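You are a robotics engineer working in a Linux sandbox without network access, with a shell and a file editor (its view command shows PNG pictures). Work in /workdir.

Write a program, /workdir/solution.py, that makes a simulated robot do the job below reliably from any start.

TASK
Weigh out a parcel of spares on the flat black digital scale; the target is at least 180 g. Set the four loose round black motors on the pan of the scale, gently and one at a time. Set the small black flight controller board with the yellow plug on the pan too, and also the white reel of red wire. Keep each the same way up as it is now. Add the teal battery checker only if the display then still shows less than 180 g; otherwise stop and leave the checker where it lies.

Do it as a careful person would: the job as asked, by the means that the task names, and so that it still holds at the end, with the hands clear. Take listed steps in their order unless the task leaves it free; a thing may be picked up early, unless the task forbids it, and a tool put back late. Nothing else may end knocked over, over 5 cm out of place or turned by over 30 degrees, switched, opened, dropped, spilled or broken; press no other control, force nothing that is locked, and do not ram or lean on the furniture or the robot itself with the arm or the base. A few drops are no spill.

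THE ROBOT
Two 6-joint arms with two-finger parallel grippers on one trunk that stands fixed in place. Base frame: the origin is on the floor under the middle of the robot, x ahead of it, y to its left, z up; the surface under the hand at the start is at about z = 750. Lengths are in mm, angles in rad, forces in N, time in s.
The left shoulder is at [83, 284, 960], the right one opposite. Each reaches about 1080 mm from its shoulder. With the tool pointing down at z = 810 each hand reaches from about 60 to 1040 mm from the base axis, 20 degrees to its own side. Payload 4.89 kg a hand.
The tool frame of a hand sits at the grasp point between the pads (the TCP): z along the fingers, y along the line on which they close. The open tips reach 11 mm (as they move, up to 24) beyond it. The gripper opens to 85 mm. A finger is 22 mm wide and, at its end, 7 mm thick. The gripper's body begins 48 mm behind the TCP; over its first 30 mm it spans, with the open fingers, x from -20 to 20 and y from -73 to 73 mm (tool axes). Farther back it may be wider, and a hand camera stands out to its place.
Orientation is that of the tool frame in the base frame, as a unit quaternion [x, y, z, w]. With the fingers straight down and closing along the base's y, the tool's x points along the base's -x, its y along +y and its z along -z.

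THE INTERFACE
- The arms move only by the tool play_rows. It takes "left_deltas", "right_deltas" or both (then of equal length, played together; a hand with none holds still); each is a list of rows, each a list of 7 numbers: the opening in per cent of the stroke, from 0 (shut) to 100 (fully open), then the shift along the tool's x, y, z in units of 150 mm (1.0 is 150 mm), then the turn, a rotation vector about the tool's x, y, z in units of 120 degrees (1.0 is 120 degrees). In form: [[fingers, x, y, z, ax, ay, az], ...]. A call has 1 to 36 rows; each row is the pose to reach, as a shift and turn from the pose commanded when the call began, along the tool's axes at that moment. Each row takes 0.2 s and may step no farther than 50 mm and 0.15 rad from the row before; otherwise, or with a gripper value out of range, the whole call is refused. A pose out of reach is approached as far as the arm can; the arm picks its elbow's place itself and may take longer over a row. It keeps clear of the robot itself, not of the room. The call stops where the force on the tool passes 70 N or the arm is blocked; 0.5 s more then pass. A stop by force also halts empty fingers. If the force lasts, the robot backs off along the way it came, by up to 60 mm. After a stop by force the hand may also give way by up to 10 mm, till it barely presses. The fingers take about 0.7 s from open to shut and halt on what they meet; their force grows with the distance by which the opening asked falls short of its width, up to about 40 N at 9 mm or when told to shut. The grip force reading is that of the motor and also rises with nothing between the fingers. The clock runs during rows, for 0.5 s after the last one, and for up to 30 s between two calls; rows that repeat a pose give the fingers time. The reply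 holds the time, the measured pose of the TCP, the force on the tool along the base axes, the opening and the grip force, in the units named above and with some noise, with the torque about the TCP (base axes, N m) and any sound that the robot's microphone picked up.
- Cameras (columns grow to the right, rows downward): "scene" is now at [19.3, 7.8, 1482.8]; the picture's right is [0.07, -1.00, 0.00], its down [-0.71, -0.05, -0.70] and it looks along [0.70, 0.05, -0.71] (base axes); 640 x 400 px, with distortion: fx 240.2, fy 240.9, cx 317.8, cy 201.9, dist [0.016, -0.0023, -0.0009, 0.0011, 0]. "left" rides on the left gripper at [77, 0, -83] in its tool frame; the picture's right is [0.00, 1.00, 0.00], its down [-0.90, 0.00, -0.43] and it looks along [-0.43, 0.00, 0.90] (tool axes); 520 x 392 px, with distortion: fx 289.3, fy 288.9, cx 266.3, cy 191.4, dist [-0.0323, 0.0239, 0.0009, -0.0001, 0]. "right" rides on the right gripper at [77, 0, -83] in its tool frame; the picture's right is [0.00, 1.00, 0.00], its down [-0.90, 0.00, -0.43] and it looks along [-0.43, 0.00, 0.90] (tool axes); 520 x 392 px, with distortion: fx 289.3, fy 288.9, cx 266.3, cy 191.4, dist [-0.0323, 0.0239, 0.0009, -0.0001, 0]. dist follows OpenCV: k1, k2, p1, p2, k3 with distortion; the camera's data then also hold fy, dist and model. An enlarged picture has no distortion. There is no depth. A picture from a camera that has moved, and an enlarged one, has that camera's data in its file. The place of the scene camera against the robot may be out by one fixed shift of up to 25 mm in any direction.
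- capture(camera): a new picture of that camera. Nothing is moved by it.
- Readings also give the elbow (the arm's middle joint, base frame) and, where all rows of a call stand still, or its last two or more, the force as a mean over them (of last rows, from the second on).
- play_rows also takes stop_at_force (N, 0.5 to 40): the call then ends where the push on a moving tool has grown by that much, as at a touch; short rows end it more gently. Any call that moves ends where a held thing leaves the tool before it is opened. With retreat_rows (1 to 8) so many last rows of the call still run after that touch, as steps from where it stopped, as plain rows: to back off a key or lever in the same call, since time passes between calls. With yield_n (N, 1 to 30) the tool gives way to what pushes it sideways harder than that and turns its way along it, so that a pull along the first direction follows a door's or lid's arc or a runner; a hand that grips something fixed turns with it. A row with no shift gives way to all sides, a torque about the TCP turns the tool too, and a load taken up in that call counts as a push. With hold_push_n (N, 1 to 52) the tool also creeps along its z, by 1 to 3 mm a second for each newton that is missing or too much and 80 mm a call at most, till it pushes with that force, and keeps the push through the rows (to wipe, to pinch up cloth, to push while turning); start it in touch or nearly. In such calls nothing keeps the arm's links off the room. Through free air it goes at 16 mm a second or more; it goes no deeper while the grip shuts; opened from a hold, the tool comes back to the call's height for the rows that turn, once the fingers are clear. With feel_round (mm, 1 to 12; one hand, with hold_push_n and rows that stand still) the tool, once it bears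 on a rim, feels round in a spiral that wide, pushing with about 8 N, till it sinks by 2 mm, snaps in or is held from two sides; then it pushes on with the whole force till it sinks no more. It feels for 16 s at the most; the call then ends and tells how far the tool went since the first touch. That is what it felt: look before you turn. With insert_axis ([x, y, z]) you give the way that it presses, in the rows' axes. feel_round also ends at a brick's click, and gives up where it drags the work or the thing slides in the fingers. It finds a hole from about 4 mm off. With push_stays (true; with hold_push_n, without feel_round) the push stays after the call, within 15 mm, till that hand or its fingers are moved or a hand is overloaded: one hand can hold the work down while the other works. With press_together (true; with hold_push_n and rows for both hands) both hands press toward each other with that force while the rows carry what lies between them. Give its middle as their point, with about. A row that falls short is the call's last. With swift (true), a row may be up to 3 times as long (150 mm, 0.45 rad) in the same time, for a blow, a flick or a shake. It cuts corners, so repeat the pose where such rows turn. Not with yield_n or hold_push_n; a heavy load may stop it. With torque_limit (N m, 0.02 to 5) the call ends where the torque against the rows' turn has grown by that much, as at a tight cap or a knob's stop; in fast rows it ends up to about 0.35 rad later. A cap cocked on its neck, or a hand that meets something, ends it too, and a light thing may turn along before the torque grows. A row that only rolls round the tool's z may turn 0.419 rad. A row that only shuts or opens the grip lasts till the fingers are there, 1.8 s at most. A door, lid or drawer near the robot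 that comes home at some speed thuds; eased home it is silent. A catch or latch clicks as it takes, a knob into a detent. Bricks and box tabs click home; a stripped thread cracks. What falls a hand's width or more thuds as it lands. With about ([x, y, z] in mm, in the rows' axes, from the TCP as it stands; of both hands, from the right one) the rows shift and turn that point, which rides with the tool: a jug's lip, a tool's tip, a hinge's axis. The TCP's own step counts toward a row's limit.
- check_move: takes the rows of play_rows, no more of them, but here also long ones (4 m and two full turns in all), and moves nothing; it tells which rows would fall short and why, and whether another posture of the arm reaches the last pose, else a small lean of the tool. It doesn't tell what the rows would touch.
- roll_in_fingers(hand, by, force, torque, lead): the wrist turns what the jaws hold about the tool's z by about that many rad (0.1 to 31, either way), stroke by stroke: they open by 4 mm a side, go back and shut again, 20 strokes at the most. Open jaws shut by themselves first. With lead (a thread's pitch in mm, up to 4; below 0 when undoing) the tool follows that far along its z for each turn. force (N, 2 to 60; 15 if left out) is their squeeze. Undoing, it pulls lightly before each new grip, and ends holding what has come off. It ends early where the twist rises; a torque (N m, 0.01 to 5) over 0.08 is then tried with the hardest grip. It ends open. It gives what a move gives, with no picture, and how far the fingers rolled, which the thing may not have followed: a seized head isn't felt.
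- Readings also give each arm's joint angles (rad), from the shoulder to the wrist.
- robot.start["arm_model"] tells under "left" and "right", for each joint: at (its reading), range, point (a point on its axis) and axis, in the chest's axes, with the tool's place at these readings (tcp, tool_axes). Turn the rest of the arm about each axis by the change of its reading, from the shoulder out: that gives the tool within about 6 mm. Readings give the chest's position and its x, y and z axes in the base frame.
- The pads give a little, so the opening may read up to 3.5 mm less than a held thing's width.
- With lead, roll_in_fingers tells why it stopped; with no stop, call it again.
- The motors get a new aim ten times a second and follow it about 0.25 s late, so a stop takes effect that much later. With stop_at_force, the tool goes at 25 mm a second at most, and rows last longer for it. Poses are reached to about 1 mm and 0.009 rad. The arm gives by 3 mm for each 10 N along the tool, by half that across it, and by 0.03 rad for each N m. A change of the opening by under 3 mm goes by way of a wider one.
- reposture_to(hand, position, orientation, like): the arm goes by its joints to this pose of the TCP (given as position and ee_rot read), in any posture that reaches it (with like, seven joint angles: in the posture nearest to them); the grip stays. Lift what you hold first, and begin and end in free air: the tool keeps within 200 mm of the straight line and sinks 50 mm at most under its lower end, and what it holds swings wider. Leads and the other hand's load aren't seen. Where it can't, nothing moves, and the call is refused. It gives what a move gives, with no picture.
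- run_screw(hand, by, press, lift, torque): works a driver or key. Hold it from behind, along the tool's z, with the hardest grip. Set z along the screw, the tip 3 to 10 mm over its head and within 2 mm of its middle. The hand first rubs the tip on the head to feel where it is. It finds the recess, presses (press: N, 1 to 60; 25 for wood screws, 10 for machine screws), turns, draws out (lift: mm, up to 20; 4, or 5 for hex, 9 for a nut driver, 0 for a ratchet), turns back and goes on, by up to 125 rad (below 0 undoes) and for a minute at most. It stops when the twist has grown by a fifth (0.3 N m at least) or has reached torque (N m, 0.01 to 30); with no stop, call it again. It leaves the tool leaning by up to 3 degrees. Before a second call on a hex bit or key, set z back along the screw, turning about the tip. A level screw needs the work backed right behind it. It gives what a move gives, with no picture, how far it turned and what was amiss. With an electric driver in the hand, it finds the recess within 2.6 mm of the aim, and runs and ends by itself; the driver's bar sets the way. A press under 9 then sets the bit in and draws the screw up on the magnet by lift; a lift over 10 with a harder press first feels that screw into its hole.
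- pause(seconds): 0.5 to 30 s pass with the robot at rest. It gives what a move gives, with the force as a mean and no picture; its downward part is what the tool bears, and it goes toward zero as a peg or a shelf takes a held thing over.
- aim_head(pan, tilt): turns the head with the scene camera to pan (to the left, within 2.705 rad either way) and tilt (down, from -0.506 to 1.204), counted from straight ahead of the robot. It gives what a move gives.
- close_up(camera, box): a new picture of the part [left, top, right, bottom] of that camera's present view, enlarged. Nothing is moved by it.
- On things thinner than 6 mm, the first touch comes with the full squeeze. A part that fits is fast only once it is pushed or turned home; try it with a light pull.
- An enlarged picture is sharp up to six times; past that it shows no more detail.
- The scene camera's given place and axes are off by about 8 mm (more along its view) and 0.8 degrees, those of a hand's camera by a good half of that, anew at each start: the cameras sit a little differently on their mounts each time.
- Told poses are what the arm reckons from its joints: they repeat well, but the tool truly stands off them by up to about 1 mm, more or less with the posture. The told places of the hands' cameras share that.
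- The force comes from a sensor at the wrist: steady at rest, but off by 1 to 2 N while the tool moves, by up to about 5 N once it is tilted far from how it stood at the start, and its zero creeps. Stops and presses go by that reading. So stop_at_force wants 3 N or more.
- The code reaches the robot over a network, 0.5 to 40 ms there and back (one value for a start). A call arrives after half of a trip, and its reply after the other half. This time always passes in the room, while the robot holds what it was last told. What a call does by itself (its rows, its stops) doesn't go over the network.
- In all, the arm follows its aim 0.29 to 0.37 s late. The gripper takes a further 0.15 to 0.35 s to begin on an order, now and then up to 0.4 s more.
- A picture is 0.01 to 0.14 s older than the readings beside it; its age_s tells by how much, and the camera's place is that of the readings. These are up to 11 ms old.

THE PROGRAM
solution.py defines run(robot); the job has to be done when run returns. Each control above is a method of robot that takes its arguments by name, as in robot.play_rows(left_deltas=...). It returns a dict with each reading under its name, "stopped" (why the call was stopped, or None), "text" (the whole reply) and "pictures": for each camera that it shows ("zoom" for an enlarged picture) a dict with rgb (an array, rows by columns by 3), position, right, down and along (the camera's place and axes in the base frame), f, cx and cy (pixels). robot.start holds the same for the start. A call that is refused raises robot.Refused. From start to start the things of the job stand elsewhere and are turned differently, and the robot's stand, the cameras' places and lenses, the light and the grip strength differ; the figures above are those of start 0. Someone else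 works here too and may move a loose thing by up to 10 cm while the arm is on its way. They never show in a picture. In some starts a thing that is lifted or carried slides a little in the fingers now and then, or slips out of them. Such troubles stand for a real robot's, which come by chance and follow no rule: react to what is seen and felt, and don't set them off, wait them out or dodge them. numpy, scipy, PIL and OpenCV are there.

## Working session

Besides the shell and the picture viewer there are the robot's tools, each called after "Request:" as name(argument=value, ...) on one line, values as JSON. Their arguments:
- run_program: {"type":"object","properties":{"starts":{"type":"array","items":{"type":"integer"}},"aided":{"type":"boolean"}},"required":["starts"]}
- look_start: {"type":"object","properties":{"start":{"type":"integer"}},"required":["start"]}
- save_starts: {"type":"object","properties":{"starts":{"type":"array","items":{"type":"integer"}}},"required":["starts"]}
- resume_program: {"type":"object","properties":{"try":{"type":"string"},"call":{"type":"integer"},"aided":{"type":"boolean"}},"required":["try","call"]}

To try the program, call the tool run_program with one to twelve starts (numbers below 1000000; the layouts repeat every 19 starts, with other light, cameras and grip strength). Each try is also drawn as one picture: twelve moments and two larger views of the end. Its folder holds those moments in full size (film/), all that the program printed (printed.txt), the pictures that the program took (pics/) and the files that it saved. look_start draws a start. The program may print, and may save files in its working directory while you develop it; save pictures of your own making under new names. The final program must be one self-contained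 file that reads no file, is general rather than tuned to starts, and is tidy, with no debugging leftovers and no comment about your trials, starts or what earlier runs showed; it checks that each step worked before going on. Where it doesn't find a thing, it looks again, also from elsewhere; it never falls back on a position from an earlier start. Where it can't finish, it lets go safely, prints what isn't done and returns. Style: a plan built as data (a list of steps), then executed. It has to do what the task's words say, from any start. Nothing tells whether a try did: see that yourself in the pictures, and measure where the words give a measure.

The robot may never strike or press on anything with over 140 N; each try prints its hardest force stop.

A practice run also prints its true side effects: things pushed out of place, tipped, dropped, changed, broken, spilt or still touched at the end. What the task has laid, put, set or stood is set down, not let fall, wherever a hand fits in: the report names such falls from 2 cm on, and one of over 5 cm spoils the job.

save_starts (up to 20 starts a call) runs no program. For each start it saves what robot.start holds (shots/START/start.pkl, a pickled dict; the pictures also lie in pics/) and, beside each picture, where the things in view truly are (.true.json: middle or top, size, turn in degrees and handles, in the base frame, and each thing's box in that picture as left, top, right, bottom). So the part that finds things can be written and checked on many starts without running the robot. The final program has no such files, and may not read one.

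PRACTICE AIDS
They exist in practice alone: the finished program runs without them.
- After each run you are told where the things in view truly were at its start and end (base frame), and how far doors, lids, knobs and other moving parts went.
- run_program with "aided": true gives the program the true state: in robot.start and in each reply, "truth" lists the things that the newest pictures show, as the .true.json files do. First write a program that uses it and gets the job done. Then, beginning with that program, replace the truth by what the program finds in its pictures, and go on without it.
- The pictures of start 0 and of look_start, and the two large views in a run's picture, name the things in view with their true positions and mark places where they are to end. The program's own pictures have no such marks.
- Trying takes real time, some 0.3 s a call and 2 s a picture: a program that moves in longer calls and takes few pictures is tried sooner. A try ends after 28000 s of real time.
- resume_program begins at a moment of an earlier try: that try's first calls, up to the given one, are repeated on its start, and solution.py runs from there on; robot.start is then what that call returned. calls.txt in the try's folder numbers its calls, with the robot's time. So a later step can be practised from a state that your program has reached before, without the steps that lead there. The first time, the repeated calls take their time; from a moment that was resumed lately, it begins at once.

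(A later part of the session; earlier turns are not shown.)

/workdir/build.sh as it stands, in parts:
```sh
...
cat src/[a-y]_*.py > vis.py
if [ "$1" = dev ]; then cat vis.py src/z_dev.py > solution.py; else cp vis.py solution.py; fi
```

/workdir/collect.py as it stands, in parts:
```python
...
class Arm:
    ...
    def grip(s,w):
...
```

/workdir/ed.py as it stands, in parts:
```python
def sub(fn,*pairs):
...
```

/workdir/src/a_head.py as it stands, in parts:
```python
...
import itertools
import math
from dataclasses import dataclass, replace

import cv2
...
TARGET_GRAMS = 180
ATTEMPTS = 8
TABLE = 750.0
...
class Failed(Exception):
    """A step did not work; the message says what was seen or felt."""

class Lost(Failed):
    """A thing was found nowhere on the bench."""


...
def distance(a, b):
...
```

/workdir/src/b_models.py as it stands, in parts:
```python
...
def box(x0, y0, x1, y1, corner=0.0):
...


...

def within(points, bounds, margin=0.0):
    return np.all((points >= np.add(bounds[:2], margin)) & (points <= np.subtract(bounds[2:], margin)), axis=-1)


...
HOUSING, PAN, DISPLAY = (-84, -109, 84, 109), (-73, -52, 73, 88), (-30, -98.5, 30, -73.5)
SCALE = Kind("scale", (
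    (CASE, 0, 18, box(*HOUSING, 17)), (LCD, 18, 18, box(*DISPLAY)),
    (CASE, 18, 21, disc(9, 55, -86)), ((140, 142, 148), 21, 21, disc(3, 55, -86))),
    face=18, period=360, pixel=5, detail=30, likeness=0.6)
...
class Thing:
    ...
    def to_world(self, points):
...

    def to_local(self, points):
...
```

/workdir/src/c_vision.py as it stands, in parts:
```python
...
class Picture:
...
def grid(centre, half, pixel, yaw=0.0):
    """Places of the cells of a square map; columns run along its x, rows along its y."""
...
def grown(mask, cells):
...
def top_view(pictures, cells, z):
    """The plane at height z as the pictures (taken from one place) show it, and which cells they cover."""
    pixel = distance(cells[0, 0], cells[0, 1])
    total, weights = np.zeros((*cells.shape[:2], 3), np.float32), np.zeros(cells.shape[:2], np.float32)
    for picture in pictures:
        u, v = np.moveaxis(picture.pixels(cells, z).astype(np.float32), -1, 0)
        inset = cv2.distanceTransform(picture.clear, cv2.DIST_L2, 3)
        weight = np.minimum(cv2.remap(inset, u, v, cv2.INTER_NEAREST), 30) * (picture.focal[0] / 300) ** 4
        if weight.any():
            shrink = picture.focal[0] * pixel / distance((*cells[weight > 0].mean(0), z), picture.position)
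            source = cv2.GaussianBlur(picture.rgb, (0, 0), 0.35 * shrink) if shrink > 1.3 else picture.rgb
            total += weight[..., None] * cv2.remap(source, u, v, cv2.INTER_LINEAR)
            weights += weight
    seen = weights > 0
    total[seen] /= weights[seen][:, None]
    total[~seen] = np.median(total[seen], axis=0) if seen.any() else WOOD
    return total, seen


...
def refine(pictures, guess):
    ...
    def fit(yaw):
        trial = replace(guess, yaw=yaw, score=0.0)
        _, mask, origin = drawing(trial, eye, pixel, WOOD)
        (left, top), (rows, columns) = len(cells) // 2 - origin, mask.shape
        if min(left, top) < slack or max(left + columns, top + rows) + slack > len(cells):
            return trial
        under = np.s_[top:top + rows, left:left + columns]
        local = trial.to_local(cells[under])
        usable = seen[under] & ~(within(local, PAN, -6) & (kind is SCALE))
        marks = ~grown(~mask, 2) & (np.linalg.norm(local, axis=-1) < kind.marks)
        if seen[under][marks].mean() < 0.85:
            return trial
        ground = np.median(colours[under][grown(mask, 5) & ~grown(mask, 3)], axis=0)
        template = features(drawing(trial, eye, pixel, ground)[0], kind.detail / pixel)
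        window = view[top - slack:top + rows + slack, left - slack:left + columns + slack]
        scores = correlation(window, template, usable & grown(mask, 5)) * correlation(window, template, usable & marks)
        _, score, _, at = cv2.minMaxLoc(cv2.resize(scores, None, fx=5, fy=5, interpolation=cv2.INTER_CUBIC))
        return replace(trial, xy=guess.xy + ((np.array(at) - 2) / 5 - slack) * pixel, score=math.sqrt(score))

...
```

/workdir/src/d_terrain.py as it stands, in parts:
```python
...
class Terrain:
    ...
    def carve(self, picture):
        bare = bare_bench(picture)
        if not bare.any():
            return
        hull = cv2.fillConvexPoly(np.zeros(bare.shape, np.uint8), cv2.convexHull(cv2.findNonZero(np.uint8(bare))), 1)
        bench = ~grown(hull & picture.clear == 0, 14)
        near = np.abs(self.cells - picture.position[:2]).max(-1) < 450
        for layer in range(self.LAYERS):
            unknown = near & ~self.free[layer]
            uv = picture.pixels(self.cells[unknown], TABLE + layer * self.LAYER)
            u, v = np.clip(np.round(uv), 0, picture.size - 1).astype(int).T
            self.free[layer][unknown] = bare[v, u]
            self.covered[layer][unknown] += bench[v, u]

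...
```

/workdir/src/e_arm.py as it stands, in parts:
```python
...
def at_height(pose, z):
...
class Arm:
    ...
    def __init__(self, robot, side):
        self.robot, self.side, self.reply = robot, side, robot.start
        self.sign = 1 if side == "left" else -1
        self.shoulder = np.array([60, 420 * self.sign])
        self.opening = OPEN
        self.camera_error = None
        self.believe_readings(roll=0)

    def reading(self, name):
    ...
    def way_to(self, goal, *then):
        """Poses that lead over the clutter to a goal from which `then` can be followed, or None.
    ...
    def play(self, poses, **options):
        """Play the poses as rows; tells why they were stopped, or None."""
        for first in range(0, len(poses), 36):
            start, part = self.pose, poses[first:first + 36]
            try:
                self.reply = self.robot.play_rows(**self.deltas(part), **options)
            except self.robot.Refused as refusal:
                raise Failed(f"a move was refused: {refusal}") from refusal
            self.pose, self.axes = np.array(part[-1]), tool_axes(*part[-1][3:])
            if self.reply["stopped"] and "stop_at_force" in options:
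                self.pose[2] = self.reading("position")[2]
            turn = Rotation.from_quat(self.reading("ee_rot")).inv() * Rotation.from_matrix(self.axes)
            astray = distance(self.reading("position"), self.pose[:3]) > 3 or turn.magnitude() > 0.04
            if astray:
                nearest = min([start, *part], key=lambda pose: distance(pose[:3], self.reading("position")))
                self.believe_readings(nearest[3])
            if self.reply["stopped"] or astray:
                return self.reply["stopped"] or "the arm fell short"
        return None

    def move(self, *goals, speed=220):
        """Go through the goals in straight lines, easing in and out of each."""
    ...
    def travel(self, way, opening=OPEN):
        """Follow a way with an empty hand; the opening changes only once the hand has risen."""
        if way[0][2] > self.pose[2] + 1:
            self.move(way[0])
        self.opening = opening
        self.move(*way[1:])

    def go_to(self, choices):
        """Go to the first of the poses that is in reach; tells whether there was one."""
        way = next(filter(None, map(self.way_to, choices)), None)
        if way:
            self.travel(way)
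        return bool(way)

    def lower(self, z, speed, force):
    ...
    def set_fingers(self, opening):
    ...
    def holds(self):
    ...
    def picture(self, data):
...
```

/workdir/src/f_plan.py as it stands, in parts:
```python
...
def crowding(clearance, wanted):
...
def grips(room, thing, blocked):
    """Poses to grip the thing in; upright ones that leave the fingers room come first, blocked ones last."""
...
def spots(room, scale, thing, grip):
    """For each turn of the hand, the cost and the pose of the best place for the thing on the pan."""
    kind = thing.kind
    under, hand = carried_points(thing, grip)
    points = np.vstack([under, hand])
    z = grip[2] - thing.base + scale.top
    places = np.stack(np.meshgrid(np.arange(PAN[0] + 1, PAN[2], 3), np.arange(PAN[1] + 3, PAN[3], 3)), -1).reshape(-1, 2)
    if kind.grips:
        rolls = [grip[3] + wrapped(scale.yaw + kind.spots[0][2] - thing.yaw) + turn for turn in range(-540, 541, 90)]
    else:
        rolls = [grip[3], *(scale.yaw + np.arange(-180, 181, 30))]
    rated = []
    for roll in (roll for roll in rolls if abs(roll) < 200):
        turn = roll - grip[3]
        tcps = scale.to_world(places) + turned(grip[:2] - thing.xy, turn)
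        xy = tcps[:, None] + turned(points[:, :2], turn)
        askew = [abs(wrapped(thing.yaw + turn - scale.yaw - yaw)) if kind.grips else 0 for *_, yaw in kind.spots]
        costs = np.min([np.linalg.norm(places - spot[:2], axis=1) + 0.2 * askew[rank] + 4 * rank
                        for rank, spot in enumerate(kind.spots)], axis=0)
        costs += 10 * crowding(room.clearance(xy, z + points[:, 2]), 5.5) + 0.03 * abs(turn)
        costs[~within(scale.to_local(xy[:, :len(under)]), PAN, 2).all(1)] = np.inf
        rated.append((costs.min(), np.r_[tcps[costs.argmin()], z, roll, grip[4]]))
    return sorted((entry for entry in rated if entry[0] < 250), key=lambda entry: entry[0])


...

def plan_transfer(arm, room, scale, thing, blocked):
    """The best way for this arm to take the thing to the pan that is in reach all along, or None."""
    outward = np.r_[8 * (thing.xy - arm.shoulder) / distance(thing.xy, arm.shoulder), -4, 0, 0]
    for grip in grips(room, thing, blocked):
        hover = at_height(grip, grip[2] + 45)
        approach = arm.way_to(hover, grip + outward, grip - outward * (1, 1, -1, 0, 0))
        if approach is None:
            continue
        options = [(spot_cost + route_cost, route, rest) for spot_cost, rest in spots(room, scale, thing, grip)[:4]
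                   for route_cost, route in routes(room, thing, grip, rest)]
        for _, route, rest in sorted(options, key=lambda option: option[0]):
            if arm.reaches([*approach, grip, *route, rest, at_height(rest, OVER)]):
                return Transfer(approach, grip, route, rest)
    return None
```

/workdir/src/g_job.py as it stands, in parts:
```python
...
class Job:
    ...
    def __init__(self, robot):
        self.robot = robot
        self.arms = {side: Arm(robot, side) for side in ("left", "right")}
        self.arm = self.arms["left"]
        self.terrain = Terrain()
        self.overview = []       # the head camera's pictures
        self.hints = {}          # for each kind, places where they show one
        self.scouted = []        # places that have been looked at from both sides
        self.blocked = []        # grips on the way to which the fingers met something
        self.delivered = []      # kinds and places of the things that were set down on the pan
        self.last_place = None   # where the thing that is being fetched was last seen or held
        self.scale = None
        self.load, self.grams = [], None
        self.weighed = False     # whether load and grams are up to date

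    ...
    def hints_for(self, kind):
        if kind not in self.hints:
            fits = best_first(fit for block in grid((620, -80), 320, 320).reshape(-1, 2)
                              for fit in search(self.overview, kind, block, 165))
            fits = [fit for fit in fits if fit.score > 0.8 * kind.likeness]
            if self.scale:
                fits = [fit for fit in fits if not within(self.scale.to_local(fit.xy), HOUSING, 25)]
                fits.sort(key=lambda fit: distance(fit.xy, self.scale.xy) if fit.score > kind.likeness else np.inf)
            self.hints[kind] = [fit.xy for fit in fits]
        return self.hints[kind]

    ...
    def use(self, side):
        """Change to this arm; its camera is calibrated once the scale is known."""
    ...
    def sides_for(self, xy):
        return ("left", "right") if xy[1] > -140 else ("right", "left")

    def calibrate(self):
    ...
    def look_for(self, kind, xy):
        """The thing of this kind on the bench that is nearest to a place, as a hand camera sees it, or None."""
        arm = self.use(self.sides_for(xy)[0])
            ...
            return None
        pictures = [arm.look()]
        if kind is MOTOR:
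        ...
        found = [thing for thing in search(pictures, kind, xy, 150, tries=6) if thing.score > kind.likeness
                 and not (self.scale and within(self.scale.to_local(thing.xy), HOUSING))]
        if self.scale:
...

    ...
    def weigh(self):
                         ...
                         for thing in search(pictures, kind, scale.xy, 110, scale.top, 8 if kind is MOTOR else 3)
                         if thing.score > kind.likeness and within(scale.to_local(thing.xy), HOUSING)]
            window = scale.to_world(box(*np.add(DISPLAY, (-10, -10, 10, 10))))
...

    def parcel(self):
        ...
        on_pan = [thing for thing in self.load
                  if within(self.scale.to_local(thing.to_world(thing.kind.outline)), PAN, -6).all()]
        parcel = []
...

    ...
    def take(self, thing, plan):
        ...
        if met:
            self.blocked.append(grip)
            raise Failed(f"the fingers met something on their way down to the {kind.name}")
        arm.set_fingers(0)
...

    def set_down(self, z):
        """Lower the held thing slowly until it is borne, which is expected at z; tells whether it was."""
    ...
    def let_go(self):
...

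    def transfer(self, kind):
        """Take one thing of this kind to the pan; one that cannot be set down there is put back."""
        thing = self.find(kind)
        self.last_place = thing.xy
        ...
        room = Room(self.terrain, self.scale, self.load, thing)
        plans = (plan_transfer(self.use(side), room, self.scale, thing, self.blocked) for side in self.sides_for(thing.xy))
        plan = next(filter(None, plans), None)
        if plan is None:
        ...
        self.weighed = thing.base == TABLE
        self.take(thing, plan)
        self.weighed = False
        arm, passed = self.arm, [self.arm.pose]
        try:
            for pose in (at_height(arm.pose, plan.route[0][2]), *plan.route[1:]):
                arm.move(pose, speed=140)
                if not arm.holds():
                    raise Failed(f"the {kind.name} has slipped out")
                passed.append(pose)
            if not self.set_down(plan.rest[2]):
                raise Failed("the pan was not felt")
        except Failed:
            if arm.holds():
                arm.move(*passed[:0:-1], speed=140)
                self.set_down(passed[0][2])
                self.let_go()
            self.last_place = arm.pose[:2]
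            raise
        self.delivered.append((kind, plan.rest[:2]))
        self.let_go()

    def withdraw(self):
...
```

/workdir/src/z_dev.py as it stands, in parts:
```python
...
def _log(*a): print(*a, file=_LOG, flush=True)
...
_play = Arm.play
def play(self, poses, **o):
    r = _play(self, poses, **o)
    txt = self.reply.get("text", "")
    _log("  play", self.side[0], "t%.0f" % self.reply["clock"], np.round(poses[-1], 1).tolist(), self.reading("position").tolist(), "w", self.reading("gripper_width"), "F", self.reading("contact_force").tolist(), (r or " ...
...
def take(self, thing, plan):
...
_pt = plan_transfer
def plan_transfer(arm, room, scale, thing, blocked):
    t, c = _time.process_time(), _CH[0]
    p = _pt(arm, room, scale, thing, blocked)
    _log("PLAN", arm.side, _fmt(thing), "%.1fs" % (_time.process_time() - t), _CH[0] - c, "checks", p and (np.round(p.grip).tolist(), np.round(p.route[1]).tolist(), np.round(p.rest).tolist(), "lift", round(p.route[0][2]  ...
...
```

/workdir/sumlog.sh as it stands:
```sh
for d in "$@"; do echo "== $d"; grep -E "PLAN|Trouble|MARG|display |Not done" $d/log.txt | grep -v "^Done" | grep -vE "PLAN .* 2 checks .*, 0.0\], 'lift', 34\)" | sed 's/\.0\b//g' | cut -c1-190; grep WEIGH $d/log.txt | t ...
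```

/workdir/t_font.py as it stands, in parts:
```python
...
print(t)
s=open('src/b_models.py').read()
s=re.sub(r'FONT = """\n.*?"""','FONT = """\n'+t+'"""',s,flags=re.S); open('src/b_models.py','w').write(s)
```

```bash
cd /workdir && python3 - <<'E'
from ed import sub
sub('a_head.py',
('''class Lost(Failed):''','''class FellShort(Failed):
    """An arm did not get all the way to a pose."""


class Lost(Failed):'''),
('import math\n','import math\nfrom contextlib import suppress\n'),
('ATTEMPTS = 8','ATTEMPTS = 12'))
sub('b_models.py',
('''def within(points, bounds, margin=0.0):
    return np.all((points >= np.add(bounds[:2], margin)) & (points <= np.subtract(bounds[2:], margin)), axis=-1)
''','''def inset(points, bounds):
    """How far inside a rectangle the points lie."""
    return np.minimum(points - bounds[:2], bounds[2:] - points).min(-1)
'''))
sub('c_vision.py',
('''        inset = cv2.distanceTransform(picture.clear, cv2.DIST_L2, 3)
        weight = np.minimum(cv2.remap(inset, u''','''        border = cv2.distanceTransform(picture.clear, cv2.DIST_L2, 3)
        weight = np.minimum(cv2.remap(border, u'''),
('~(within(local, PAN, -6) & (kind is SCALE))','~((inset(local, PAN) > -6) & (kind is SCALE))'))
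sub('d_terrain.py',
('bench = ~grown(hull & picture.clear == 0, 14)','bench = ~grown((hull & picture.clear) == 0, 14)'))
sub('e_arm.py',
('''        self.camera_error = None
''','''        self.camera_error = None
        self.blocked = []        # grips that this arm could not get into or away from
'''),
('''            if self.reply["stopped"] or astray:
                return self.reply["stopped"] or "the arm fell short"
        return None
''','''            if self.reply["stopped"]:
                return self.reply["stopped"]
            if astray:
                raise FellShort(f"the {self.side} arm fell short of a pose")
        return None
'''),
('''        """Go to the first of the poses that is in reach; tells whether there was one."""
        way = next(filter(None, map(self.way_to, choices)), None)
        if way:
            self.travel(way)
        return bool(way)
''','''        """Go to, or close to, the first of the poses that is in reach; tells whether there was one."""
        for way in filter(None, map(self.way_to, choices)):
            with suppress(FellShort):
                self.travel(way)
            if distance(self.pose, way[-1]) < 25:
                return True
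        return False
'''),
('''        self.opening = opening
        self.play([self.pose] * 4)
''','''        self.opening = opening
        with suppress(FellShort):
            self.play([self.pose] * 4)
'''))
sub('f_plan.py',
('''    places = np.stack(np.meshgrid(np.arange(PAN[0] + 1, PAN[2], 3), np.arange(PAN[1] + 3, PAN[3], 3)), -1).reshape(-1, 2)
''','''    places = grid(np.mean(box(*PAN), axis=0) + 1, 60, 2).reshape(-1, 2)
'''),
('''        costs[~within(scale.to_local(xy[:, :len(under)]), PAN, 2).all(1)] = np.inf
''','''        costs += 10 * crowding(inset(scale.to_local(xy[:, :len(under)]), PAN).min(1), 2.5)
'''),
('if entry[0] < 250)','if entry[0] < 300)'),
('''def plan_transfer(arm, room, scale, thing, blocked):''','''def plan_transfer(arm, room, scale, thing):'''),
('''    for grip in grips(room, thing, blocked):
        hover = at_height(grip, grip[2] + 45)
        approach = arm.way_to(hover, grip + outward, grip - outward * (1, 1, -1, 0, 0))
        if approach is None:
            continue
''','''    for grip in grips(room, thing, arm.blocked):
        hover = at_height(grip, grip[2] + 45)
        approach = arm.way_to(hover, grip + outward, grip - outward * (1, 1, -1, 0, 0))
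        if approach is None:
            continue
'''))
sub('g_job.py',
('''        self.blocked = []        # grips on the way to which the fingers met something
''',''),
('if not within(self.scale.to_local(fit.xy), HOUSING, 25)]','if inset(self.scale.to_local(fit.xy), HOUSING) < 25]'),
('''        return ("left", "right") if xy[1] > -140 else ("right", "left")
''','''        """The arm on the side of a place comes first, unless it has been blocked there more than once."""
        sides = ("left", "right") if xy[1] > -0.2 * xy[0] else ("right", "left")
        return sorted(sides, key=lambda side: sum(distance(bad[:2], xy) < 30 for bad in self.arms[side].blocked) // 2)
'''),
('and not (self.scale and within(self.scale.to_local(thing.xy), HOUSING))]','and not (self.scale and inset(self.scale.to_local(thing.xy), HOUSING) > 0)]'),
('and within(scale.to_local(thing.xy), HOUSING)]','and inset(scale.to_local(thing.xy), HOUSING) > 0]'),
('if within(self.scale.to_local(thing.to_world(thing.kind.outline)), PAN, -6).all()]','if inset(self.scale.to_local(thing.to_world(thing.kind.outline)), PAN).min() > -6]'),
('''            self.blocked.append(grip)
''','''            arm.blocked.append(grip)
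'''),
('''    def transfer(self, kind):
        """Take one thing of this kind to the pan; one that cannot be set down there is put back."""
''','''    def carry(self, kind, plan):
        """Take the held thing to its spot; if it cannot be set down there, it is put back."""
        arm, passed = self.arm, [self.arm.pose]
        try:
            for pose in (at_height(arm.pose, plan.route[0][2]), *plan.route[1:]):
                arm.move(pose, speed=140)
                if not arm.holds():
                    raise Failed(f"the {kind.name} has slipped out")
                passed.append(pose)
            if not self.set_down(plan.rest[2]):
                raise Failed("the pan was not felt")
        except Failed:
            arm.set_fingers(0)
            if arm.holds():
                arm.move(*passed[:0:-1], speed=140)
                self.set_down(passed[0][2])
            self.last_place = arm.pose[:2]
            self.let_go()
            raise
        self.delivered.append((kind, plan.rest[:2]))
        self.let_go()

    def transfer(self, kind):
        """Find a thing of this kind, plan its way and take it to the pan."""
'''),
('''        plans = (plan_transfer(self.use(side), room, self.scale, thing, self.blocked) for side in self.sides_for(thing.xy))
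''','''        plans = (plan_transfer(self.use(side), room, self.scale, thing) for side in self.sides_for(thing.xy))
'''),
('''        self.take(thing, plan)
        self.weighed = False
        arm, passed = self.arm, [self.arm.pose]
        try:
            for pose in (at_height(arm.pose, plan.route[0][2]), *plan.route[1:]):
                arm.move(pose, speed=140)
                if not arm.holds():
                    raise Failed(f"the {kind.name} has slipped out")
                passed.append(pose)
            if not self.set_down(plan.rest[2]):
                raise Failed("the pan was not felt")
        except Failed:
            if arm.holds():
                arm.move(*passed[:0:-1], speed=140)
                self.set_down(passed[0][2])
                self.let_go()
            self.last_place = arm.pose[:2]
            raise
        self.delivered.append((kind, plan.rest[:2]))
        self.let_go()
''','''        try:
            self.take(thing, plan)
            self.weighed = False
            self.carry(kind, plan)
        except FellShort:
            self.arm.blocked.append(plan.grip)
            raise
'''))
sub('z_dev.py',
('def plan_transfer(arm, room, scale, thing, blocked):','def plan_transfer(arm, room, scale, thing):'),
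('p = _pt(arm, room, scale, thing, blocked)','p = _pt(arm, room, scale, thing)'),
('''    r = _play(self, poses, **o)
''','''    try: r = _play(self, poses, **o)
    except FellShort:
        _log("  SHORT", self.side[0], np.round(poses[-1], 1).tolist(), self.reading("position").tolist()); raise
'''))
E
grep -n "within" src/*.py t_lib.py | head; sed -i 's/PLAN|Trouble|MARG/PLAN|SHORT|Trouble|MARG/' sumlog.sh; sh build.sh dev; python3 -c "import solution"; rm -f log.txt
```

```text
src/c_vision.py:152:    """Fits of a kind that stand on the level `base` within a square, best first."""
```

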